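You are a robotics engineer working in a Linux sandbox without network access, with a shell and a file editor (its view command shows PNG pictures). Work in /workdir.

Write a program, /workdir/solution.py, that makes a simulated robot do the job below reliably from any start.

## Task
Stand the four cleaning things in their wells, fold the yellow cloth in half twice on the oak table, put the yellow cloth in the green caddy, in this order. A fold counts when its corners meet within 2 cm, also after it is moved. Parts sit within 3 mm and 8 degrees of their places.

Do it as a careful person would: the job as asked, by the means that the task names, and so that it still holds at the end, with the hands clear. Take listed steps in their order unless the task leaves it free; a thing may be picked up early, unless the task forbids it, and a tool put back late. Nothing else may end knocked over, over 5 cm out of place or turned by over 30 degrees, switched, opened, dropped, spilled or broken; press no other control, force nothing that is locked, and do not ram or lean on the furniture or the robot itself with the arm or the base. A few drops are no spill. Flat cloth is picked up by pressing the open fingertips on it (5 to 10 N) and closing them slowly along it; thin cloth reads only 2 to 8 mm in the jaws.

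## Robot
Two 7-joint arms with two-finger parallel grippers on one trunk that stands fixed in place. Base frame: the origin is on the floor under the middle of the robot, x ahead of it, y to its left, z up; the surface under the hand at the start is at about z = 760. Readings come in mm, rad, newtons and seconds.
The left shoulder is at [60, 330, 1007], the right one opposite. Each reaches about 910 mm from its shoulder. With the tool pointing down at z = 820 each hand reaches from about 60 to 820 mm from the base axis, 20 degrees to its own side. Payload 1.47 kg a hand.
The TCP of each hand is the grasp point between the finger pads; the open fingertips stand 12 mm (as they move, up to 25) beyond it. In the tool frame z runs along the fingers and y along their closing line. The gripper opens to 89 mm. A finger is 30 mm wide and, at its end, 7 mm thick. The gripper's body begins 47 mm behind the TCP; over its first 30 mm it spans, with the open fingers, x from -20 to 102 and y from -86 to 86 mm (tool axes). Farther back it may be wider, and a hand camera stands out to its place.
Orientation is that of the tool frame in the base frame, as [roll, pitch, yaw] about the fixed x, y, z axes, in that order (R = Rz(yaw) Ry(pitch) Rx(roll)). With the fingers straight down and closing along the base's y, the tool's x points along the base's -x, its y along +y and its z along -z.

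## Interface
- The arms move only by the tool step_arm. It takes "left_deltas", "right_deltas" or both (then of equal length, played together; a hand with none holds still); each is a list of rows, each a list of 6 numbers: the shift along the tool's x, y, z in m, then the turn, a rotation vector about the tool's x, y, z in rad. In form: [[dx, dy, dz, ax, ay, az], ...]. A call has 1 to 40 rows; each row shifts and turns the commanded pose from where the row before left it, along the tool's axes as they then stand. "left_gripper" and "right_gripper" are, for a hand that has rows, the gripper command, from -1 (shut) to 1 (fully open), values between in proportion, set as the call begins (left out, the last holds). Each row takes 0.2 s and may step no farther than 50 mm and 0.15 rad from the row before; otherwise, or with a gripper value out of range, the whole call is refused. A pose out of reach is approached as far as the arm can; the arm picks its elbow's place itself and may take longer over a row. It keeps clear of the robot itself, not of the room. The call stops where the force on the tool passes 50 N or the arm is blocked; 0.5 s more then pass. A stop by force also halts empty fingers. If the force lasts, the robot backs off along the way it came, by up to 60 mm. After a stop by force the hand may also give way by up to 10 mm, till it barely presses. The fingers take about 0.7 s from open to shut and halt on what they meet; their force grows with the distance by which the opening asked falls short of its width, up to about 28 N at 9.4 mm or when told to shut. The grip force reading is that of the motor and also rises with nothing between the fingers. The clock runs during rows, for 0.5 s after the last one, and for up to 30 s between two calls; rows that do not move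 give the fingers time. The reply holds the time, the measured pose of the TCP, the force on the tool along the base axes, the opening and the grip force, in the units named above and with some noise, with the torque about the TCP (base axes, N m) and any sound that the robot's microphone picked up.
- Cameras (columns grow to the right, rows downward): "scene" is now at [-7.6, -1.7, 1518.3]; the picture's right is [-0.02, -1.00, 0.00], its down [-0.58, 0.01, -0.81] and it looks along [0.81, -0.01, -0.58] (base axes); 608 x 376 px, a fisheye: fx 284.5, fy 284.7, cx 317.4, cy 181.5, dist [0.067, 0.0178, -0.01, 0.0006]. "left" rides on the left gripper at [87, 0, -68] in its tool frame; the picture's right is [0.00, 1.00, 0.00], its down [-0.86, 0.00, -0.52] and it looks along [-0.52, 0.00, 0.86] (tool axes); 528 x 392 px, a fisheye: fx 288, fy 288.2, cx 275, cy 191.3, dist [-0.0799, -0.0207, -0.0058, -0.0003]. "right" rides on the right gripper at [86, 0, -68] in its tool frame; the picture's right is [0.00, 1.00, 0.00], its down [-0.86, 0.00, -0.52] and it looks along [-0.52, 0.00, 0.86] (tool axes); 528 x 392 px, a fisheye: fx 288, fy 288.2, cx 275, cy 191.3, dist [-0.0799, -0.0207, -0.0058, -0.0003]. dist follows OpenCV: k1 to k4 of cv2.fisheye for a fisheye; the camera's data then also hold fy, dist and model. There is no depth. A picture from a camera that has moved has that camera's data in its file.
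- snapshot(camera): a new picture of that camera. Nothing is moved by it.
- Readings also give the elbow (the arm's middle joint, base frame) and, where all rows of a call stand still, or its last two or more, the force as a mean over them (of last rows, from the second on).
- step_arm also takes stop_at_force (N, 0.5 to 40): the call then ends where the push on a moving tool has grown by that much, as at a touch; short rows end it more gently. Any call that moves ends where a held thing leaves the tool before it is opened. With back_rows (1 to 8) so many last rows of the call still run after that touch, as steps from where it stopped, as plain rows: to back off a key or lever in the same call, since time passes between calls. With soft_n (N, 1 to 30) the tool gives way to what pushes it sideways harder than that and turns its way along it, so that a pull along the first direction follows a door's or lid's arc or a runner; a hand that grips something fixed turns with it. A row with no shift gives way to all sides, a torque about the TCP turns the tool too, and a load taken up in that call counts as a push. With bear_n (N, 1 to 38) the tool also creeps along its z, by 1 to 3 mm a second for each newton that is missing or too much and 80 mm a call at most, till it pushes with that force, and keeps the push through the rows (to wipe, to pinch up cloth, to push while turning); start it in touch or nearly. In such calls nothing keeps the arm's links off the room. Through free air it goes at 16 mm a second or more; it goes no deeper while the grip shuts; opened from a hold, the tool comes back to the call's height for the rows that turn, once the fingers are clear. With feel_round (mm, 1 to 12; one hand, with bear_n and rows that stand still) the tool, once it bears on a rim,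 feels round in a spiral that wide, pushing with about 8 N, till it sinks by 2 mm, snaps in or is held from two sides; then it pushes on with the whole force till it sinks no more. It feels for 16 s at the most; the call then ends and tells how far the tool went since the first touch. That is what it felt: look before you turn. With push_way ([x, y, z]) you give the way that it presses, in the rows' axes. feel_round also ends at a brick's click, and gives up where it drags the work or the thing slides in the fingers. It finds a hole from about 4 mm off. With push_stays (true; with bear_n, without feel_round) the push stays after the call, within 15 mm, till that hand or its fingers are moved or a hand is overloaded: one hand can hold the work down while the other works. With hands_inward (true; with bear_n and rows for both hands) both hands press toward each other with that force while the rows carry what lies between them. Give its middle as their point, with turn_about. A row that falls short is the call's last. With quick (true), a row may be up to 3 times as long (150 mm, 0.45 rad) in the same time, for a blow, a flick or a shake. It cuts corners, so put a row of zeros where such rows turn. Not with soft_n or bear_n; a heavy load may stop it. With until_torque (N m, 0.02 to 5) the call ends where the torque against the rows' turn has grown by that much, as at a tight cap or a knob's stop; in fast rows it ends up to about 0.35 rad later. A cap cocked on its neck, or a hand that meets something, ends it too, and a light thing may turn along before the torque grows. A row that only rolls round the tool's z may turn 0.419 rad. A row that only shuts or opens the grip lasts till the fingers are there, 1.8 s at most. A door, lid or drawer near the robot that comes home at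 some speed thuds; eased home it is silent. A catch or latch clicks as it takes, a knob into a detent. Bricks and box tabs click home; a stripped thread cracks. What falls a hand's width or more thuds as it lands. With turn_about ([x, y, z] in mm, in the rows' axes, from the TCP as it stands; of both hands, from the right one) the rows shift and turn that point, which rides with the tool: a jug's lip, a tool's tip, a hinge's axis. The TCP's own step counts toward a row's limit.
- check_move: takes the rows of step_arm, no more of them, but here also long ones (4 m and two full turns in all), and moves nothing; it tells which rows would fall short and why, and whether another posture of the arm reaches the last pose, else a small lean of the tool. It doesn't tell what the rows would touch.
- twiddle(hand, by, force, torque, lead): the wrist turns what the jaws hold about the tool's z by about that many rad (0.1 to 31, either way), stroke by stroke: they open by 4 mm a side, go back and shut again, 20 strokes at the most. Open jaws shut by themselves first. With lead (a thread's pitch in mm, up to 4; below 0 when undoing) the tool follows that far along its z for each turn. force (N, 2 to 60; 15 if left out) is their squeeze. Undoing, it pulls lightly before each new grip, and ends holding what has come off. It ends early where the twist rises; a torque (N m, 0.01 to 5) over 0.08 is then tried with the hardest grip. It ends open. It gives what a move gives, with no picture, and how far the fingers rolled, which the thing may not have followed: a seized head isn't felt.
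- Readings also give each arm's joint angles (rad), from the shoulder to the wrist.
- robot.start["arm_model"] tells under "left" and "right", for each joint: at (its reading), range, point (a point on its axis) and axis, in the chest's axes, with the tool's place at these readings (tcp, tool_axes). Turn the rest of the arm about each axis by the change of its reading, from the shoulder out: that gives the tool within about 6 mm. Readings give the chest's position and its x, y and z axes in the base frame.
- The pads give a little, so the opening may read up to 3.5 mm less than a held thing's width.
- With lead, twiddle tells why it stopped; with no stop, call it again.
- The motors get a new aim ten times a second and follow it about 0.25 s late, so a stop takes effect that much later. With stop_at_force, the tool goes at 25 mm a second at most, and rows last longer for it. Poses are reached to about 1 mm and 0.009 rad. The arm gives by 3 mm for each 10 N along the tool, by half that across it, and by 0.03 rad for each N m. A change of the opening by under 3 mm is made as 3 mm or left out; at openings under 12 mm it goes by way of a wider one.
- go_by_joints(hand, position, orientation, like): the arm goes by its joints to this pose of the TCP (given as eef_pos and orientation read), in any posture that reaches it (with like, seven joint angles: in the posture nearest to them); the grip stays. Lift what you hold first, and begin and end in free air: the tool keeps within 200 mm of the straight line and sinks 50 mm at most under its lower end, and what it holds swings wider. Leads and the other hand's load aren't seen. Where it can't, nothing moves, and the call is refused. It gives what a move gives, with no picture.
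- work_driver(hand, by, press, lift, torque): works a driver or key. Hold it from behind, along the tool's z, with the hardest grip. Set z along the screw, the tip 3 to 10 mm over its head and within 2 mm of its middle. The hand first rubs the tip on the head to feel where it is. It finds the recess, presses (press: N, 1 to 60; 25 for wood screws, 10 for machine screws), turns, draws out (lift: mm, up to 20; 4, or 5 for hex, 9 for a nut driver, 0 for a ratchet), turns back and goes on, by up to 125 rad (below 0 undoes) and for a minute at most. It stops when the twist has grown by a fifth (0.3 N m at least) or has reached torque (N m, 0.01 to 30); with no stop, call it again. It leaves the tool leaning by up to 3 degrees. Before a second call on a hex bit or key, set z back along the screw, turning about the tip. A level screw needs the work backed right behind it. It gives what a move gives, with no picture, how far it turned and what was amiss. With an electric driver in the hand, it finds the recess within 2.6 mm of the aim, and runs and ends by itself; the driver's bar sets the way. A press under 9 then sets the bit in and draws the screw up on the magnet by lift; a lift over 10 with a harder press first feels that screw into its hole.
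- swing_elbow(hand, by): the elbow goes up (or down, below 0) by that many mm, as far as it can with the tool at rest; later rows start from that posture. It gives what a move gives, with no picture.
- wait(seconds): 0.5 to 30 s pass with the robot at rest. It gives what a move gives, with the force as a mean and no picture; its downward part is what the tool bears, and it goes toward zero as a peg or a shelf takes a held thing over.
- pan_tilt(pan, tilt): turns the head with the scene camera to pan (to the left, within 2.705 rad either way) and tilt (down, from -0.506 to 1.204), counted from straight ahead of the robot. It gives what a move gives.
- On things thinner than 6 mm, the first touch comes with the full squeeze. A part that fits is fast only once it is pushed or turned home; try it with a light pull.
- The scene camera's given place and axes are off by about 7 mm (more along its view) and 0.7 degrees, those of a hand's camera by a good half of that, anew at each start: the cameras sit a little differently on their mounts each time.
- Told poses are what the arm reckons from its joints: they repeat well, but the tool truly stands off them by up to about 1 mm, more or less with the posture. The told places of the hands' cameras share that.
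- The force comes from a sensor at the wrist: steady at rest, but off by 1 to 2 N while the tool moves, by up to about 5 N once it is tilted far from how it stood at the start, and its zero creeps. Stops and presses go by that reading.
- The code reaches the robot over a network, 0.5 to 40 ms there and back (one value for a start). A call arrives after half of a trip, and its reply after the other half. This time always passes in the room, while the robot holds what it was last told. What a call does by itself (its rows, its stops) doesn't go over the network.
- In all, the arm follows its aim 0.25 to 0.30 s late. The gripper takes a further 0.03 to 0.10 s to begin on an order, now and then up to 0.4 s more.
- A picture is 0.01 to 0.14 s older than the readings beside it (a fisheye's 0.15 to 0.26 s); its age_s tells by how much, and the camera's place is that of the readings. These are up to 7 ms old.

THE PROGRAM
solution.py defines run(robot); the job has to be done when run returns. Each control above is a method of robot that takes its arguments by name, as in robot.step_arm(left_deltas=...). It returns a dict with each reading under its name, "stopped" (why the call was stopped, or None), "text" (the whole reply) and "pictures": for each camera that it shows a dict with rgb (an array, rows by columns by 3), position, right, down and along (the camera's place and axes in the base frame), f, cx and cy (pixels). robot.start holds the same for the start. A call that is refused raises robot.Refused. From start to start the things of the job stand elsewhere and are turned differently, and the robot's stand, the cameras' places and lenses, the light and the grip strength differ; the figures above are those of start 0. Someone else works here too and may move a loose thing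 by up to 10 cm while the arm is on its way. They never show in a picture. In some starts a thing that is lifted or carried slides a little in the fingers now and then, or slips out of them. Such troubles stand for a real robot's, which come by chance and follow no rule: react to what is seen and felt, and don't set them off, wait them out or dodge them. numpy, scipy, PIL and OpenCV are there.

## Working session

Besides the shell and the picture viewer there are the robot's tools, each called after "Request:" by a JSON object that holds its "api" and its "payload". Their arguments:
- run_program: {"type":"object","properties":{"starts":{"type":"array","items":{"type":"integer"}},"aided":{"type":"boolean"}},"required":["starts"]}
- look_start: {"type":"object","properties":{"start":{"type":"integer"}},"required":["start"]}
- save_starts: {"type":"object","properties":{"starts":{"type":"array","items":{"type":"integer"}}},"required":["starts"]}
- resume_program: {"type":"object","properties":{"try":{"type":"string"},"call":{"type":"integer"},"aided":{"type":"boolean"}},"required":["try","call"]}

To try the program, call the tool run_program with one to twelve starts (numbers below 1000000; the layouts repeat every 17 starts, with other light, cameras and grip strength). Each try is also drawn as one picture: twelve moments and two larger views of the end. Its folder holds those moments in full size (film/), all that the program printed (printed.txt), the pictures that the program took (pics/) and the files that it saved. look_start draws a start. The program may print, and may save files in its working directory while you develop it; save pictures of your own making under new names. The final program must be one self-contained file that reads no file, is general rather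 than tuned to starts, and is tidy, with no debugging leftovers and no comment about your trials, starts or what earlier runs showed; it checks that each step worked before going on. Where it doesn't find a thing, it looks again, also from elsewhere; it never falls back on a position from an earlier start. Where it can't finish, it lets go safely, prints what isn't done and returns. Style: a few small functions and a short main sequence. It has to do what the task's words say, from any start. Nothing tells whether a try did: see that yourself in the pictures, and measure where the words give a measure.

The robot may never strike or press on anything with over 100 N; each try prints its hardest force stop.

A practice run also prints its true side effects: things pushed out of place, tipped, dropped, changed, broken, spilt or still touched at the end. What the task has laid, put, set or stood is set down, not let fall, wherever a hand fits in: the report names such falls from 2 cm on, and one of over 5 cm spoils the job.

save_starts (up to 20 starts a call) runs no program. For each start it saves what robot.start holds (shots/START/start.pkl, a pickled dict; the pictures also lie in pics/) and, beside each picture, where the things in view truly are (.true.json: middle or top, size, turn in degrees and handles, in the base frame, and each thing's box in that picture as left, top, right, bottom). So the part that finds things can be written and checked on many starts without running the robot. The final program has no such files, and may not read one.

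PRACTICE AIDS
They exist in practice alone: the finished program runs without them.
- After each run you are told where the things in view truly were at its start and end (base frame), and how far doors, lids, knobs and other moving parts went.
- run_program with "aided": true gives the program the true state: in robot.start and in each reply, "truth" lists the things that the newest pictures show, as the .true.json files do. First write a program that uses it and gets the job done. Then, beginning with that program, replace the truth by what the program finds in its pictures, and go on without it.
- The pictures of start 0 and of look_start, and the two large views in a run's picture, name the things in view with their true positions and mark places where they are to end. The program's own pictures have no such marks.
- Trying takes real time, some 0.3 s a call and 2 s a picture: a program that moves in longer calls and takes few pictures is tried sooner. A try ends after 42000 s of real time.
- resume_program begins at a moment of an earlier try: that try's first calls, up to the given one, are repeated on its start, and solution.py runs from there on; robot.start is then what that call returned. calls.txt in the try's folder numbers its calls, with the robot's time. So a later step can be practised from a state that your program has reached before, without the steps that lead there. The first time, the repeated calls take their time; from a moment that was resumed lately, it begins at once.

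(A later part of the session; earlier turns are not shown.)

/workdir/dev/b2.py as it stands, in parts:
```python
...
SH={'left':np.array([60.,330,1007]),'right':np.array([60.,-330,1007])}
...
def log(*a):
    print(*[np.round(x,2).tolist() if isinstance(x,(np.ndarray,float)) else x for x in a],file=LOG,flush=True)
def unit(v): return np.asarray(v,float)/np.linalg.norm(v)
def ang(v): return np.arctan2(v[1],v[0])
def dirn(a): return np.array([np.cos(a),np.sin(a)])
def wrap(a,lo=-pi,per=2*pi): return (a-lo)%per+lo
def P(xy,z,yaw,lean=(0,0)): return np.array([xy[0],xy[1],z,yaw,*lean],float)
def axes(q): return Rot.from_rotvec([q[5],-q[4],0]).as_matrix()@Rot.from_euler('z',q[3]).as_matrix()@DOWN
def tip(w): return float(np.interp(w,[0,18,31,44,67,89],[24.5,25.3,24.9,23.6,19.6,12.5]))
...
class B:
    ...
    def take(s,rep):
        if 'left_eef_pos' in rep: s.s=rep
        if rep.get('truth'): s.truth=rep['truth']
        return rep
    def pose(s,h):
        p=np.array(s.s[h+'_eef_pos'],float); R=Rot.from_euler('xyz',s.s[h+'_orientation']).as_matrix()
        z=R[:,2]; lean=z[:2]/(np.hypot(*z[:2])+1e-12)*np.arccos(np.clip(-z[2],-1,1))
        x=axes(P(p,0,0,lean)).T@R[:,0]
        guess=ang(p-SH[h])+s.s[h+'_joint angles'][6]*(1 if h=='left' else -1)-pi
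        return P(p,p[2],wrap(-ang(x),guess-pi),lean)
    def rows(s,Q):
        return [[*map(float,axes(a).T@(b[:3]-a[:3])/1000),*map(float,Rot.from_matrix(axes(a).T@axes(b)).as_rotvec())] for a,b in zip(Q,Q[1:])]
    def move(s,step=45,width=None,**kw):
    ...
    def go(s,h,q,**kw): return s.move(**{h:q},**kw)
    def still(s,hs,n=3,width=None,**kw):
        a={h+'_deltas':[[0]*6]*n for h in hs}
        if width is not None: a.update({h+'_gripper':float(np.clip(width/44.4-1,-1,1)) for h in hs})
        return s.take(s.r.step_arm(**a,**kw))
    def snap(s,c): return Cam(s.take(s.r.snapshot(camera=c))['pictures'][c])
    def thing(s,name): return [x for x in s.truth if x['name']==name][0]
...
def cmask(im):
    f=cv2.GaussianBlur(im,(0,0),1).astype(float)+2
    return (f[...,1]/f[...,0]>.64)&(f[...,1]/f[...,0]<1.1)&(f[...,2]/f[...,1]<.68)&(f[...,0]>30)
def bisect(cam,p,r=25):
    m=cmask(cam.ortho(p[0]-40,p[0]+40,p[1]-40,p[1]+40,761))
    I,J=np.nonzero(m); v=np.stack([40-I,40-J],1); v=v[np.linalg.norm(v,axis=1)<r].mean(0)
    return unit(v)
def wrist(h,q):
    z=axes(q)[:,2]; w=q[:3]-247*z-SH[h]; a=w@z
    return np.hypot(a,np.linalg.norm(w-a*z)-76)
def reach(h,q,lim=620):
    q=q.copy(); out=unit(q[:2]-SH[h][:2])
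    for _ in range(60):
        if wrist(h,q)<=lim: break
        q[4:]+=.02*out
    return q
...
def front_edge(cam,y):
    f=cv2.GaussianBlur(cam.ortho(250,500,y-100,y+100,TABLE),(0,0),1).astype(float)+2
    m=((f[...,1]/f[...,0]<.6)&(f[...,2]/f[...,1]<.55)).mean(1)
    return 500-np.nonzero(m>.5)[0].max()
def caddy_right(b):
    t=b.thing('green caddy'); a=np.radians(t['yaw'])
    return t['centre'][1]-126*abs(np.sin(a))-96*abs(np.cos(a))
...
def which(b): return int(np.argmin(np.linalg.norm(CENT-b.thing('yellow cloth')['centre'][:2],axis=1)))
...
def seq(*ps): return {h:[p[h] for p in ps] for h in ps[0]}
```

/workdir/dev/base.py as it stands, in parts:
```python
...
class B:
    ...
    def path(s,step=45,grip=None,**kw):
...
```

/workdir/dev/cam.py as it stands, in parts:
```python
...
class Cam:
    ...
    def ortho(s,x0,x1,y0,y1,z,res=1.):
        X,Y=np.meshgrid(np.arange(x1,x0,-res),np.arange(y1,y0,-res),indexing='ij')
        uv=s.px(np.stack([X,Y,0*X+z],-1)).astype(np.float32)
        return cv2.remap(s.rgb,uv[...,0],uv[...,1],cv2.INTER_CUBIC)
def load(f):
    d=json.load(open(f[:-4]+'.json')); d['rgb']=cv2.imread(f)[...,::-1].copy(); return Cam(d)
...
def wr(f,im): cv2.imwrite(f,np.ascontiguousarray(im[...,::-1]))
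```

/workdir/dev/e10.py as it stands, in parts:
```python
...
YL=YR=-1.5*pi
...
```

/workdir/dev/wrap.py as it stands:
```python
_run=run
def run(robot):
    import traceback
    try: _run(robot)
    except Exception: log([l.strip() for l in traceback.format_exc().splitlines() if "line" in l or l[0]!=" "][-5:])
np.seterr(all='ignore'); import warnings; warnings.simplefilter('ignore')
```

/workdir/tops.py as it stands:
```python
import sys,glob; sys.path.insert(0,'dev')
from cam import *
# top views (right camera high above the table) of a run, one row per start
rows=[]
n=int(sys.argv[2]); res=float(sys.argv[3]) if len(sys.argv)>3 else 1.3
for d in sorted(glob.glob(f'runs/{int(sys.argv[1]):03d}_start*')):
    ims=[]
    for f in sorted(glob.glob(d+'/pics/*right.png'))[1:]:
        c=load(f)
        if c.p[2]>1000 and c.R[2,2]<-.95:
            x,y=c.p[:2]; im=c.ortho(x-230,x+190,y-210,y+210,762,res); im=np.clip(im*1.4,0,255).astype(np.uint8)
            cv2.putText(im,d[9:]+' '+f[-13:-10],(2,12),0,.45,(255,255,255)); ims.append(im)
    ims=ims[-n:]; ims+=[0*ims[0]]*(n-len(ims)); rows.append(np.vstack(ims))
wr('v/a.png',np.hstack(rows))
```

View /workdir/v/a.png

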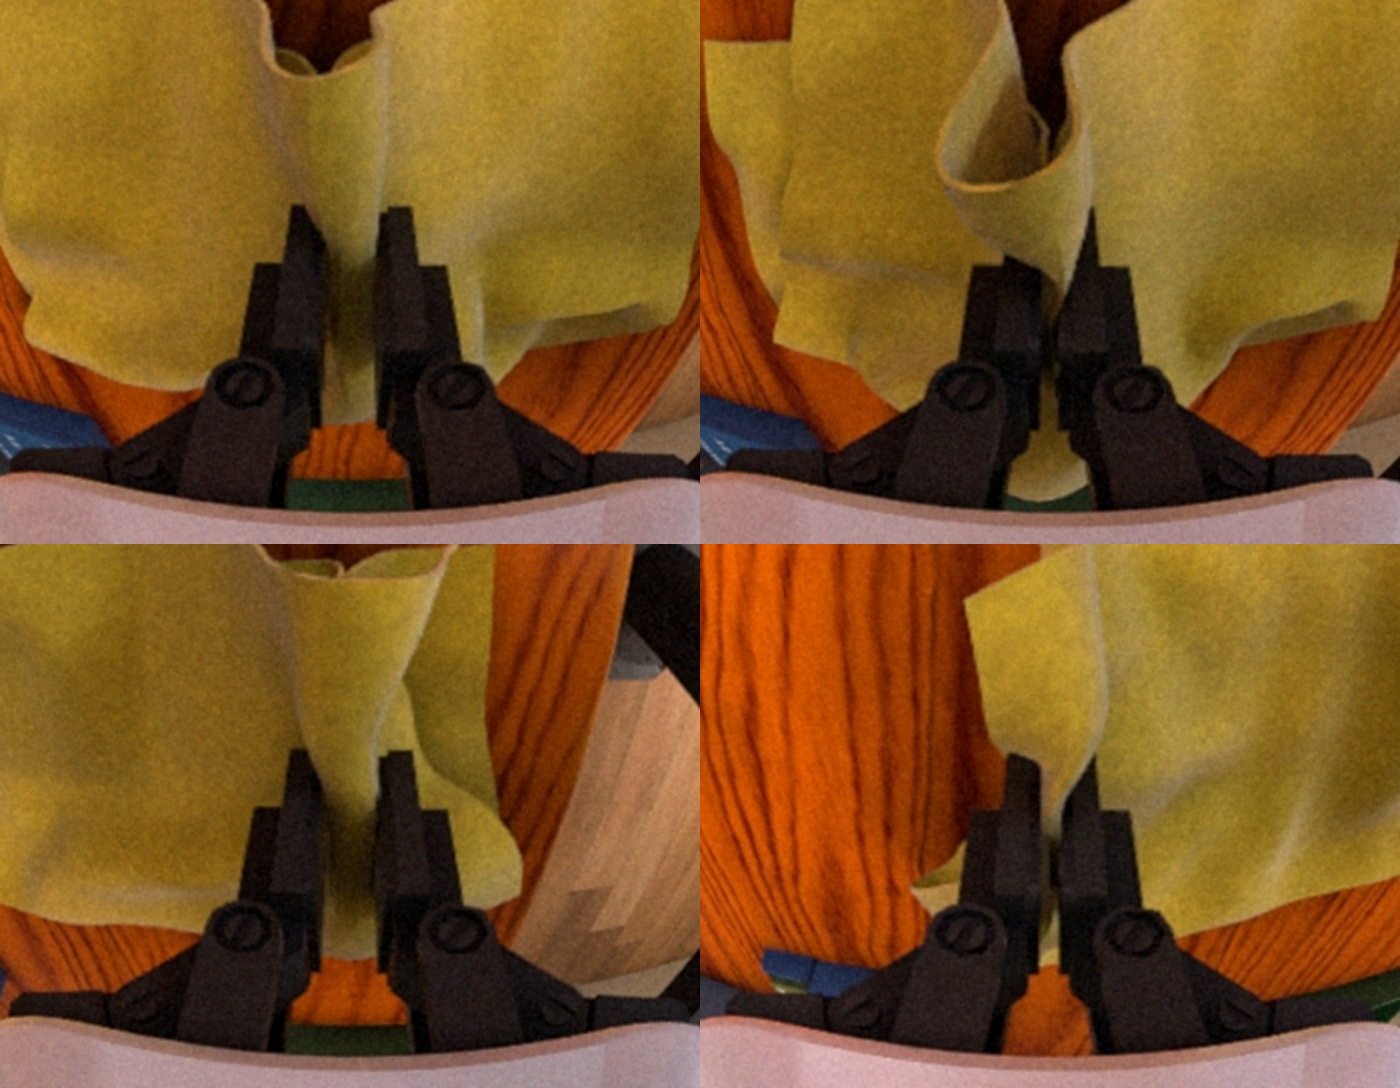

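```bash
cd /workdir; python tops.py 12 5 1.6; python - <<'E'
import sys,glob; sys.path.insert(0,'dev')
from cam import *
ims=[]
for d in sorted(glob.glob('runs/012_start*')):
    c=load(sorted(glob.glob(d+'/pics/*right.png'))[1]); x,y=c.p[:2]
    ims.append(np.clip(c.ortho(x-170,x+150,y-170,y+170,762,.75)*1.4,0,255).astype(np.uint8)[:420,:450])
wr('v/b.png',np.vstack([np.hstack(ims[:3]),np.hstack(ims[3:])]))
E
```

```text
(no output)
```

View /workdir/v/a.png

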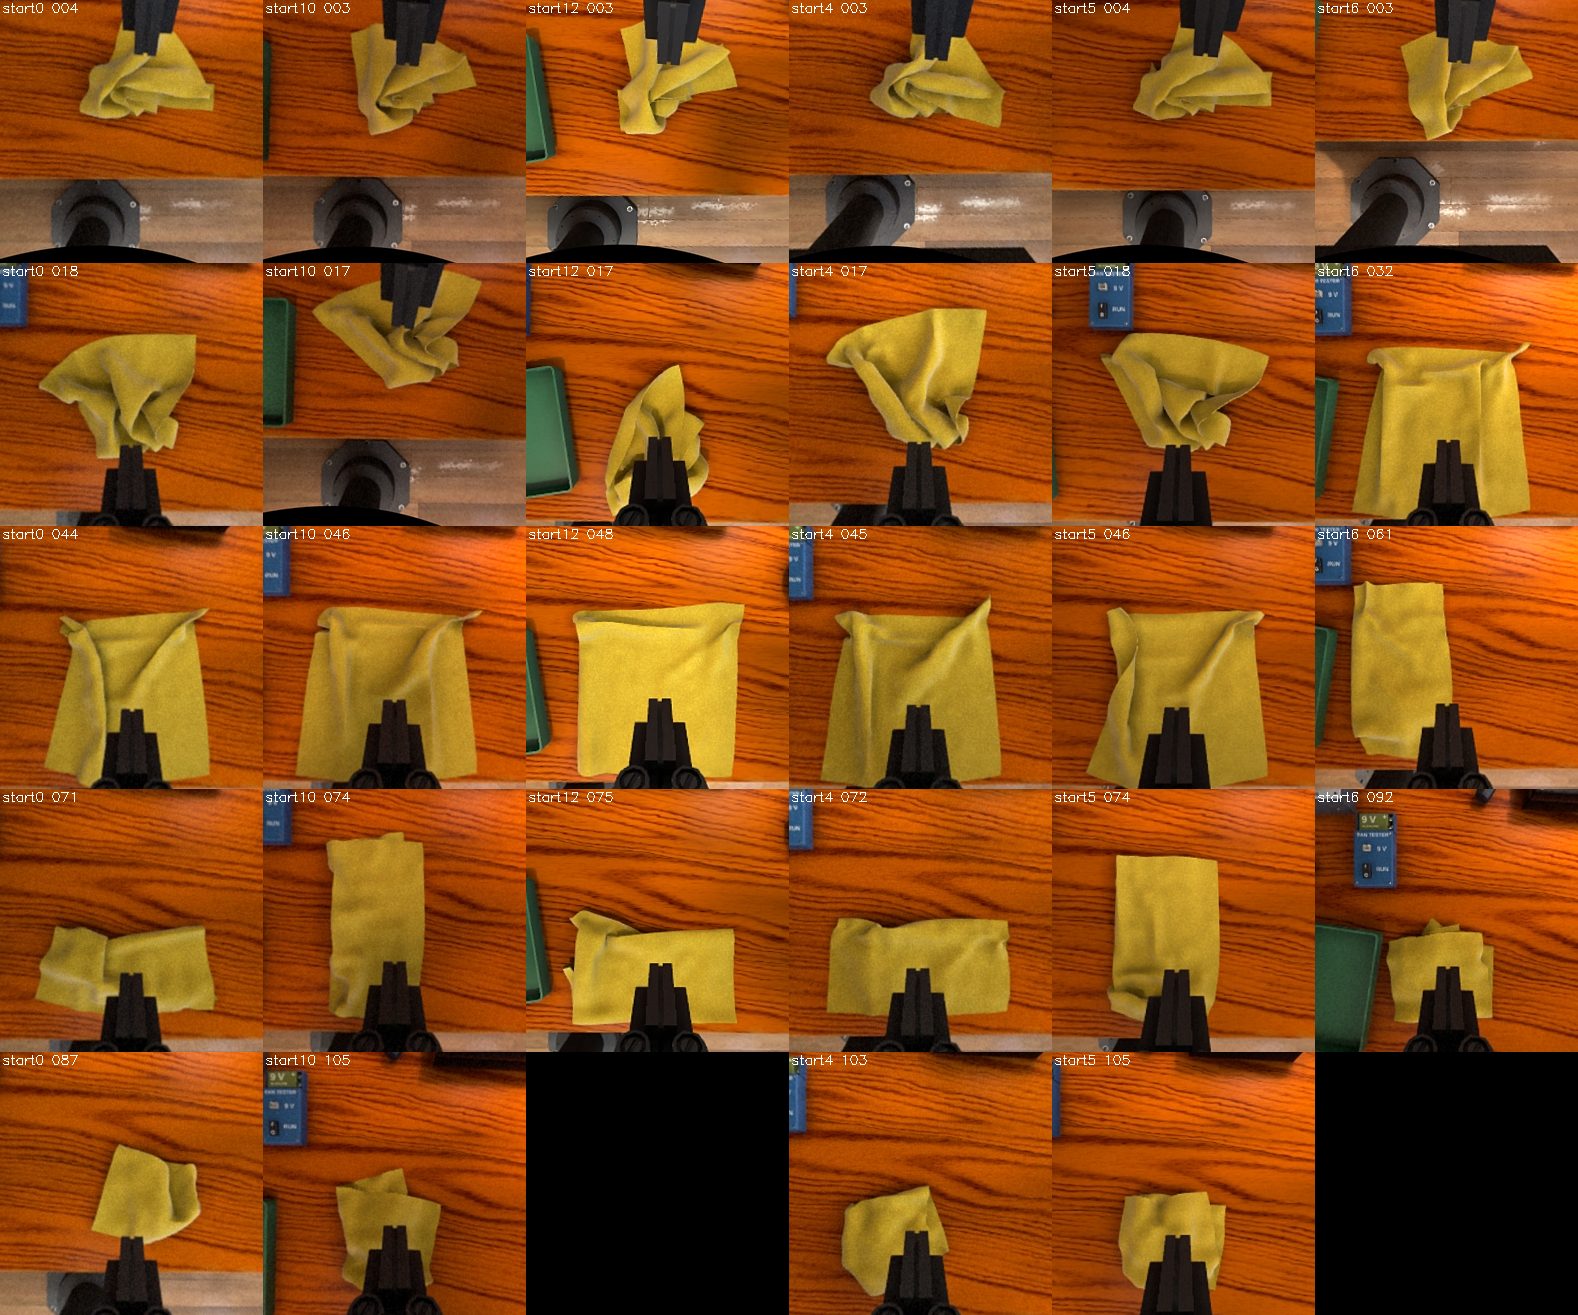

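View /workdir/v/b.png

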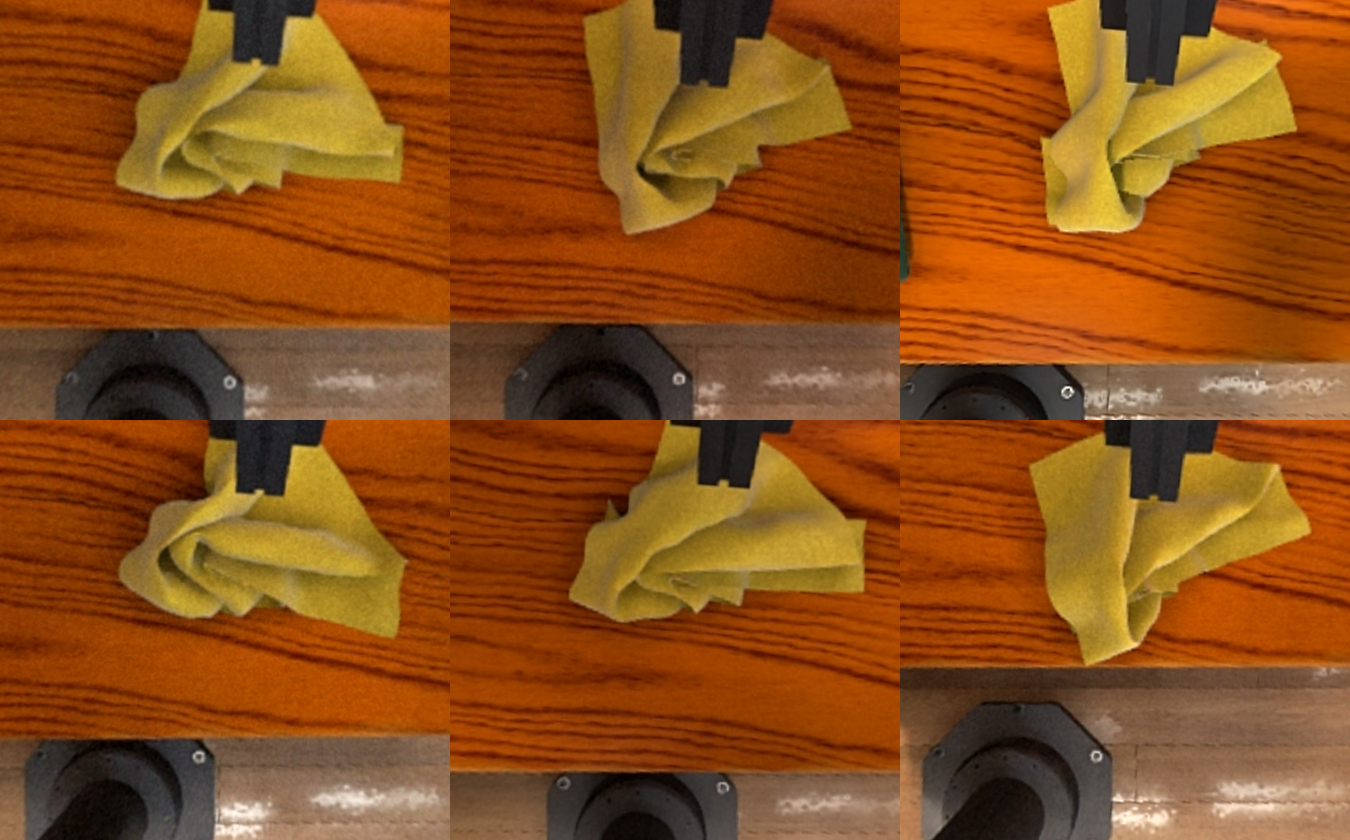

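```bash
cd /workdir; cat > dev/l4.py <<'E'
class Fail(Exception): pass
BOTH=('left','right'); YL=YR=-1.5*pi
def rot(v,a): return np.array([[np.cos(a),-np.sin(a)],[np.sin(a),np.cos(a)]])@v
def G(h,p,hh,yaw,lean=(0,0),lim=620):
    q=P(p,TABLE+hh,yaw,lean); out=unit(q[:2]-SH[h][:2])
    for _ in range(60):
        t=q.copy(); t[:3]-=24.5*axes(q)[:,2]
        if wrist(h,t)<=lim: break
        q[4:]+=.02*out
    return t
def mv(b,*ps,free=False,**kw):
    r=b.move(**seq(*ps),**kw)
    if r['stopped'] and free and 'left the tool' in r['stopped']: r=b.move(**seq(*ps),**kw)
    if r['stopped']: raise Fail('stopped')
    for h in ps[-1]:
        if np.linalg.norm((b.pose(h)-ps[-1][h])[:3])>12: raise Fail('short')
def rowcall(b,rows,width=None,**kw):
    a={h+'_deltas':[list(map(float,r)) for r in rows[h]] for h in rows}
    if width is not None: a.update({h+'_gripper':float(np.clip(width/44.4-1,-1,1)) for h in rows})
    return b.take(b.r.step_arm(**a,**kw))
def tq(b,h): return (axes(b.pose(h)).T@b.s[h+'_torque'])[0]
def oc(b): return np.array(b.thing('yellow cloth')['own_corners'])[:,:2]
def st(b,tag,hs=BOTH):
    c=b.thing('yellow cloth')
    log(tag,np.array(c['own_corners']).astype(int).tolist(),c['lies_open'],*[f"{h[0]}{np.round(b.s[h+'_eef_pos']).astype(int).tolist()} F{b.s[h+'_contact_force'][2]} w{b.s[h+'_grip_width']} g{b.s[h+'_gripper_force']}" for h in hs],'t',b.s['t'],'wall',round(time.time()-b.t0))
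def gaps(b,tag):
    o=np.array(b.thing('yellow cloth')['own_corners']); log('==',tag,'03 12 01 23',[round(float(np.linalg.norm(o[i]-o[j]))) for i,j in((0,3),(1,2),(0,1),(2,3))],'max',round(float(np.linalg.norm(o[:,None]-o,axis=2).max())),'open',b.thing('yellow cloth')['lies_open'],'top',b.thing('yellow cloth')['top_z'],o.astype(int).tolist(),'t',b.s['t']); return o[:,:2]
def up(b,hs,d): return {h:reach(h,b.pose(h)+[0,0,d,0,0,0],642) for h in hs}
def press(b,hs,f=8):
    t0={h:tq(b,h) for h in hs}; b.still(hs,5,bear_n=f); L=[]
    for _ in range(5):
        t={h:tq(b,h)-t0[h] for h in hs}; L.append([round(x,2) for x in t.values()])
        if max(map(abs,t.values()))<.05 and min(b.s[h+'_contact_force'][2] for h in hs)>f/2: break
        rowcall(b,{h:[[0,0,0,.07*t[h],0,0],[0]*6,[0]*6] for h in hs},bear_n=f)
    log('  level',np.array(L),[b.s[h+'_contact_force'][2] for h in hs])
def spot(h,p,yaw,w,a=0):
    ax=dirn(yaw); ax*=np.sign(ax@(p-SH[h][:2]))
    while wrist(h,G(h,p,20,yaw,a*ax,999))>640 and a<.6: a+=.02
    if a: p=p+10*ax*min(1,a/.1); log('  lean',h,a)
    return lambda hh:G(h,p,hh+15*np.sin(a)+tip(w)-24.5,yaw,a*ax,999)
def pinch(b,S,w,f=8):
    hs=list(S); mv(b,{h:reach(h,S[h](60),642) for h in hs},{h:S[h](7) for h in hs},width=w,free=True)
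    press(b,hs,f); b.still(hs,2,bear_n=f,width=0); st(b,' shut',hs)
    rowcall(b,{h:[[*axes(b.pose(h)).T@[0,0,.012],0,0,0]] for h in hs})
    return {h:b.s[h+'_grip_width'] for h in hs}
def unpinch(b,hs,w,f=7,slide=None):
    b.still(hs,4,bear_n=f)
    for ww in(w/2,w):
        rowcall(b,{h:[[*(axes(b.pose(h)).T@[*slide,0]/4000 if slide is not None else [0,0,0]),0,0,0]]*2 for h in hs},width=ww,bear_n=f)
    st(b,' opened',hs); mv(b,up(b,hs,50),free=True,step=25)
def top(b,c):
    y=b.pose('right')[3]; yaw=-.15 if y>-pi/2 else -pi
    b.go('right',reach('right',P(np.array(c[:2])+(40 if yaw>-1 else -40)*np.array([1,0]),1000,yaw,-.4*dirn(yaw))),width=0); return b.snap('right')
def edge(cam,p,d,r=60):
    s=np.arange(-r,r,.5); m=cmask(cam.ortho(p[0]-r,p[0]+r,p[1]-r,p[1]+r,762)); m=cv2.morphologyEx(m.astype(np.uint8),cv2.MORPH_OPEN,np.ones((9,9)))
    v=np.clip((r-s[:,None]*d).astype(int),0,2*r-1); k=m[v[:,0],v[:,1]]
    return p+d*s[np.nonzero(k)[0].max()]
def drag(b,p,d,goal,d2,h='right'):
    y1=-pi; y2=y1+wrap(ang(d2)-ang(d)); p=p+20*d; goal=goal+20*d2
    a=G(h,p,7,y1,lim=640); mv(b,{h:G(h,p,70,y1,lim=640)},{h:a},width=0,free=True); b.still([h],4,bear_n=3)
    q=b.pose(h); e=G(h,goal,7,y2,a[4:],lim=999); e[2]=q[2]
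    b.go(h,e,step=20,bear_n=3); st(b,' dragged',[h]); mv(b,up(b,[h],50),free=True)
def two(m,s,h,a=pi/2,ll=(0,0),lr=(0,0),yl=YL):
    m=np.array(m,float); return dict(left=G('left',m+s/2*dirn(a),h,yl+a-pi/2,ll),right=G('right',m-s/2*dirn(a),h,YR+a-pi/2,lr))
def stretch(b,T,s,smax):
    F=lambda:(b.s['right_contact_force'][1]-b.s['left_contact_force'][1])/2
    f0=F(); L=[]
    while True:
        s+=7; mv(b,T(s)); L.append(round(F()-f0,1))
        if L[-1]>.6: break
        if s>smax: raise Fail('slack')
    log('  span',s,L); return s-8
def spread(b,W=56):
    c=np.array(b.thing('yellow cloth')['centre']); yl=min(caddy_right(b)-30,-40)
    mv(b,dict(right=P(c+[40,0,0],1000,-.15,(-.4,0)),left=P([400,200],1050,YL)),width=0)
    cam=b.snap('right'); o=oc(b); xe=front_edge(cam,c[1]); log('xe',xe,'yl',yl); st(b,'heap')
    d3,d2=bisect(cam,o[3]),bisect(cam,o[2]); g3=np.array([xe+205,yl])
    drag(b,o[3],d3,g3,dirn(np.radians(235)))
    cam=top(b,g3-[80,120]); o=oc(b); d2=bisect(cam,o[2])
    g2=o[3]-[0,285]
    if np.linalg.norm(g2-o[2])>40:
        drag(b,o[2],d2,g2,dirn(np.radians(125))); cam=top(b,g3-[80,140]); o=oc(b)
    S={}
    for h,k,sg in(('left',3,-1),('right',2,1)):
        d=bisect(cam,o[k],35); e=rot(d,sg*pi/4); n=rot(d,-sg*pi/4)
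        p=edge(cam,o[k]+49*e,-n,40)+12*n; S[h]=spot(h,p,YL+wrap(ang(e)-pi),W); log('  hem',h,p,np.degrees(ang(e)))
    w=pinch(b,S,W)
    if min(w.values())<1.2: raise Fail('miss')
    y=yl-147; H=270
    T=lambda x,s,h: two([xe+x,y],s,h)
    mv(b,up(b,BOTH,90),T(60,225,H),step=30)
    s=stretch(b,lambda s:T(60,s,H),225,300); st(b,' hang'); b.snap('scene')
    mv(b,*[T(x,s,h) for x,h in((-50,H),(-50,80),(60,35),(235,30))],step=35); mv(b,T(225,s,7),step=10); st(b,' laid')
    unpinch(b,BOTH,W,slide=[26,0])
    return xe,y,yl
E
cat > dev/e13.py <<'E'
def midpinch(b,xe,y,W,dl=0):
    mv(b,dict(left=reach('left',P([xe+100,y+330],950,YL))),free=True)
    cam=top(b,[xe+150,y]); o=gaps(b,'FLAT'); S={}; half=np.linalg.norm(o[0]-o[1])/2
    for h,i,j,sg in(('left',0,3,-1),('right',1,2,1)):
        e=unit(o[j]-o[i]); n=rot(e,sg*pi/2); p=edge(cam,o[i]+(146+dl)*e,-n,40)+12*n
        S[h]=spot(h,p,YL+ang(e),W); log('  mid',h,p,'half',half,np.linalg.norm(o[j]-o[i])/2)
    w=pinch(b,S,W); o=oc(b)
    for h,i,j in(('left',0,3),('right',1,2)):
        q=b.pose(h); t=(q[:3]+24*axes(q)[:,2])[:2]; log('== legs',h,'dl',dl,'W',W,'w',w[h],np.linalg.norm(o[i]-t),np.linalg.norm(o[j]-t))
    return w
def run(robot):
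    b=B(robot); k=which(b); xe,y,yl=spread(b)
    W={0:56,1:50,2:62}[k%3]
    w=midpinch(b,xe,y,W); b.snap('right')
    H=170; m=np.array([xe+150,y])
    mv(b,two(m,250,H),step=25); s=stretch(b,lambda s:two(m,s,H),250,300); gaps(b,'hang1'); b.snap('scene')
    L=lambda dy,h,a=pi:two([xe+160,yl-15+dy],s,h,a,ll=(0,-.55) if a>2 else (0,0),yl=YL if a<2 else YL-.3)
    mv(b,two([xe+160,yl-190],s,H,.75*pi,ll=(0,-.3)),L(-190,H),L(-170,110),L(-110,45),L(-10,25),L(0,5),step=25); st(b,' laid1'); b.snap('scene')
    b.still(BOTH,1,width=25); mv(b,{h:b.pose(h)+np.r_[-40*axes(b.pose(h))[:,2],0,0,0]+[0,0,30,0,0,0] for h in BOTH},free=True,step=25)
    mv(b,dict(left=reach('left',P([xe+50,yl+200],950,YL))),free=True)
    cam=top(b,[xe+150,yl-90]); o=gaps(b,'FOLD1')
    for tr in range(3):
        a,c=(o[0]+o[3])/2,(o[1]+o[2])/2; e=unit(c-a); n=rot(e,pi/2); m=(a+c)/2
        pl=edge(cam,m+146*n,n,40)-14*n; pr=m+16*n
        w=pinch(b,{'left':spot('left',pl,YL+ang(e),W,.4)},W)
        w.update(pinch(b,{'right':spot('right',pr,YR+ang(e),W)},W)); o=oc(b); log('== legs2',w,np.linalg.norm(o-b.pose('right')[:2],axis=1)); b.snap('right')
        if max(w.values())<8 and min(w.values())>3: break
        mv(b,up(b,BOTH,-6)); unpinch(b,['right'],W); unpinch(b,['left'],W)
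        mv(b,dict(left=reach('left',P([xe+50,yl+200],950,YL))),free=True)
        cam=top(b,[xe+150,yl-90]); o=gaps(b,'again'); W=66 if W<60 else 54
    else: return
    q={h:b.pose(h) for h in BOTH}; D=lambda dx,dz:{h:reach(h,q[h]+[dx,0,dz,0,0,0],642) for h in BOTH}
    mv(b,D(0,160),step=25); gaps(b,'hang2'); b.snap('scene')
    mv(b,D(-110,160),D(-90,100),D(-30,35),D(40,15),D(50,-5),step=25); st(b,' laid2')
    b.still(BOTH,1,width=25); mv(b,{h:b.pose(h)+np.r_[-40*axes(b.pose(h))[:,2],0,0,0]+[0,0,30,0,0,0] for h in BOTH},free=True,step=25)
    mv(b,dict(left=reach('left',P([xe+50,yl+200],950,YL))),free=True)
    cam=top(b,[xe+150,yl-90]); o=gaps(b,'FOLD2')
E
sed -n 1,60p dev/e10.py | tail -0; sed -n 71,109p dev/e10.py
```

```text
def run(robot):
    b=B(robot); st=which(b); var={4:'A',12:'A',5:'B',6:'B',0:'C',10:'B'}[st]; log('variant',var)
    robot.pan_tilt(pan=-.35,tilt=.85)
    xe,y,yl=spread(b); park=P([380,y+350],980,YL)
    b.go('left',park); cam=top(b,[xe+170,y]); o=gaps(b,'FLAT')
    u=unit((o[1]-o[0])[:2]); v=np.array([-u[1],u[0]]); L=np.linalg.norm(o[1]-o[0]); a=ang(-u); w=56
    pl=edge(cam,o[0][:2]+L/2*v,-u)+10*u; pr=edge(cam,o[1][:2]+L/2*v,u)-10*u; log('mid',pl,pr)
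    pr=pinch2(b,'right',pr,a-2*pi,w); pl=pinch2(b,'left',pl,a-2*pi,w); gaps(b,'pinched')
    s=np.linalg.norm(pl-pr)+1; m=(pl+pr)/2
    mv(b,two(m,s,170,a),step=25); b.snap('scene'); b.snap('right'); gaps(b,'hang1')
    if var=='B':
        ye=min(yl-15,-110); T=lambda dy,h:two([xe+172,ye+dy],s,h,pi,(0,-.55),(0,.1))
        mv(b,two([xe+150,ye-150],s,175,.75*pi,(0,-.3)),T(-165,170),step=30); b.snap('scene')
        mv(b,T(-140,125),T(-75,55),T(0,10),step=25)
    else:
        path={12:((200,170),(175,125),(110,55),(35,6)),4:((-30,170),(-30,60),(60,30),(170,6)),0:((0,170),(25,125),(90,55),(165,6))}[st]
        mv(b,*[two([xe+x,y],s,h) for x,h in path],step=25)
    gaps(b,'laid'); letgo(b)
    b.go('left',park); cam=top(b,[xe+150,y]); b.snap('scene'); o=gaps(b,'FOLD1')
    e0=(o[0]+o[3])[:2]/2; e1=(o[1]+o[2])[:2]/2; u=unit(e1-e0); v=np.array([-u[1],u[0]]); m=(e0+e1)/2
    v*=np.sign(v@(b.thing('yellow cloth')['centre'][:2]-m))
    ends=[edge(cam,m,-v)+12*v,edge(cam,m+140*v,v)-12*v]; log('ends',*ends)
    if var=='C':
        p=np.mean(ends,0); yaw=ang(u)-pi/2; pinch2(b,'right',p,yaw,70); gaps(b,'pinched2')
        b.go('right',G('right',p,170,yaw),step=25); b.snap('scene'); gaps(b,'hang2')
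        b.go('right',[G('right',p+[0,k],h,yaw) for k,h in((80,170),(55,120),(-10,50),(-80,8))],step=25); gaps(b,'laid2'); letgo(b,['right'])
    else:
        ends.sort(key=lambda p:p[0] if var=='A' else -p[1]); pl,pr=ends; a=wrap(ang(pl-pr),0)
        Y=-pi/2 if var=='B' else -2.5*pi; ll=(0,-.55) if var=='B' else (.1,-.6)
        b.go('right',P(pr+[0,-230],900,a-2*pi),width=w)
        b.go('left',P([400,y+300],950,Y+a-pi/2))
        pl=pinch2(b,'left',pl,Y+a-pi/2,w); b.go('left',G('left',pl,16,Y+a-pi/2,ll))
        pr=pinch2(b,'right',pr,a-2*pi,w); gaps(b,'pinched2'); b.snap('scene')
        s=np.linalg.norm(pl-pr)+1; m=(pl+pr)/2; T=lambda k,h:two(m+k*dirn(a-pi/2),s,h,a,ll,(0,.15),Y)
        mv(b,T(0,170),step=25); b.snap('scene'); b.snap('right'); gaps(b,'hang2')
        sg=1 if var=='A' else -1
        mv(b,T(-85*sg+20,170),T(-60*sg+20,122),T(5*sg+20,55),T(80*sg+20,14),step=25); gaps(b,'laid2'); letgo(b)
        b.go('left',P([380,y+350],980,b.pose('left')[3]))
    top(b,m+[40,0]); b.snap('scene'); gaps(b,'FOLD2')
```

```bash
cd /workdir; cat > dev/e13.py <<'E'
def tipxy(b,h): q=b.pose(h); return (q[:3]+24.5*axes(q)[:,2])[:2]
def park(b,xe,yl): mv(b,dict(left=reach('left',P([xe+30,yl+170],960,YL))),free=True)
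def letgo(b):
    b.still(BOTH,1,width=25); mv(b,{h:reach(h,b.pose(h)+np.r_[-40*axes(b.pose(h))[:,2],0,0,0]+[0,0,30,0,0,0],642) for h in BOTH},free=True,step=25)
def midpinch(b,xe,y,yl,W,dl=0):
    park(b,xe,yl); cam=top(b,[xe+150,y]); o=gaps(b,'FLAT'); S={}; half=np.linalg.norm(o[0]-o[1])/2
    for h,i,j,sg in(('left',0,3,-1),('right',1,2,1)):
        e=unit(o[j]-o[i]); n=rot(e,sg*pi/2); p=edge(cam,o[i]+(146+dl)*e,-n,40)+12*n
        S[h]=spot(h,p,YL+ang(e),W); log('  mid',h,p,'half',half,np.linalg.norm(o[j]-o[i])/2)
    w=pinch(b,S,W); o=oc(b)
    for h,i,j in(('left',0,3),('right',1,2)):
        t=tipxy(b,h); log('== legs',h,'dl',dl,'W',W,'w',w[h],np.linalg.norm(o[i]-t),np.linalg.norm(o[j]-t))
    if min(w.values())<1.2: raise Fail('miss')
def run(robot):
    b=B(robot); k=which(b); robot.pan_tilt(pan=-.35,tilt=.85); xe,y,yl=spread(b)
    W={0:56,1:50,2:62}[k%3]
    midpinch(b,xe,y,yl,W); b.snap('right')
    H=170; m=np.array([xe+150,y])
    mv(b,two(m,245,H),step=25); s=stretch(b,lambda s:two(m,s,H),245,300); gaps(b,'hang1'); b.snap('scene')
    ye=min(yl-15,-110); L=lambda dy,h:two([xe+172,ye+dy],s,h,pi,(0,-.55),(0,.1))
    mv(b,two([xe+150,ye-150],s,175,.75*pi,(0,-.3)),L(-165,170),step=30)
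    mv(b,L(-140,125),L(-75,55),L(0,10),step=25); st(b,' laid1'); b.snap('scene'); letgo(b)
    park(b,xe,yl); cam=top(b,[xe+160,ye-70]); o=gaps(b,'FOLD1')
    for tr in range(3):
        a,c=(o[0]+o[3])/2,(o[1]+o[2])/2; e=unit(c-a); n=rot(e,pi/2); m=(a+c)/2; yaw=YL+ang(e)
        pl=edge(cam,m+146*n,n,40)-14*n; pr=edge(cam,m,-n,40)+14*n
        mv(b,dict(right=P(pr+[0,-170],900,yaw)),free=True,width=W)
        S={'left':spot('left',pl,yaw,W),'right':spot('right',pr,yaw,W)}
        w=pinch(b,{'left':S['left']},W); pl=tipxy(b,'left'); mv(b,dict(left=G('left',pl,16,yaw,-.55*n)))
        w.update(pinch(b,{'right':S['right']},W)); o=oc(b); log('== legs2',W,w,np.linalg.norm(o-b.pose('right')[:2],axis=1)); b.snap('right')
        if max(w.values())<8 and min(w.values())>3: break
        mv(b,up(b,['right'],-6)); unpinch(b,['right'],W); mv(b,dict(right=P(pr+[0,-170],900,yaw)),free=True)
        mv(b,dict(left=S['left'](10))); unpinch(b,['left'],W)
        park(b,xe,yl); cam=top(b,[xe+160,ye-70]); o=gaps(b,'again'); W=66 if W<60 else 54
    else: return
    pr=tipxy(b,'right'); D=lambda k,h:dict(left=G('left',pl+k*e,h,yaw,-.55*n),right=G('right',pr+k*e,h,yaw,.1*n))
    mv(b,D(0,170),step=25); gaps(b,'hang2'); b.snap('scene')
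    mv(b,D(105,170),D(80,122),D(15,55),D(-60,14),step=25); st(b,' laid2'); letgo(b)
    park(b,xe,yl); cam=top(b,[xe+160,ye-70]); o=gaps(b,'FOLD2')
E
cat dev/b2.py dev/cam.py dev/l4.py dev/e13.py dev/wrap.py > solution.py; python -c "import ast;ast.parse(open('solution.py').read())"
```

```text
(no output)
```

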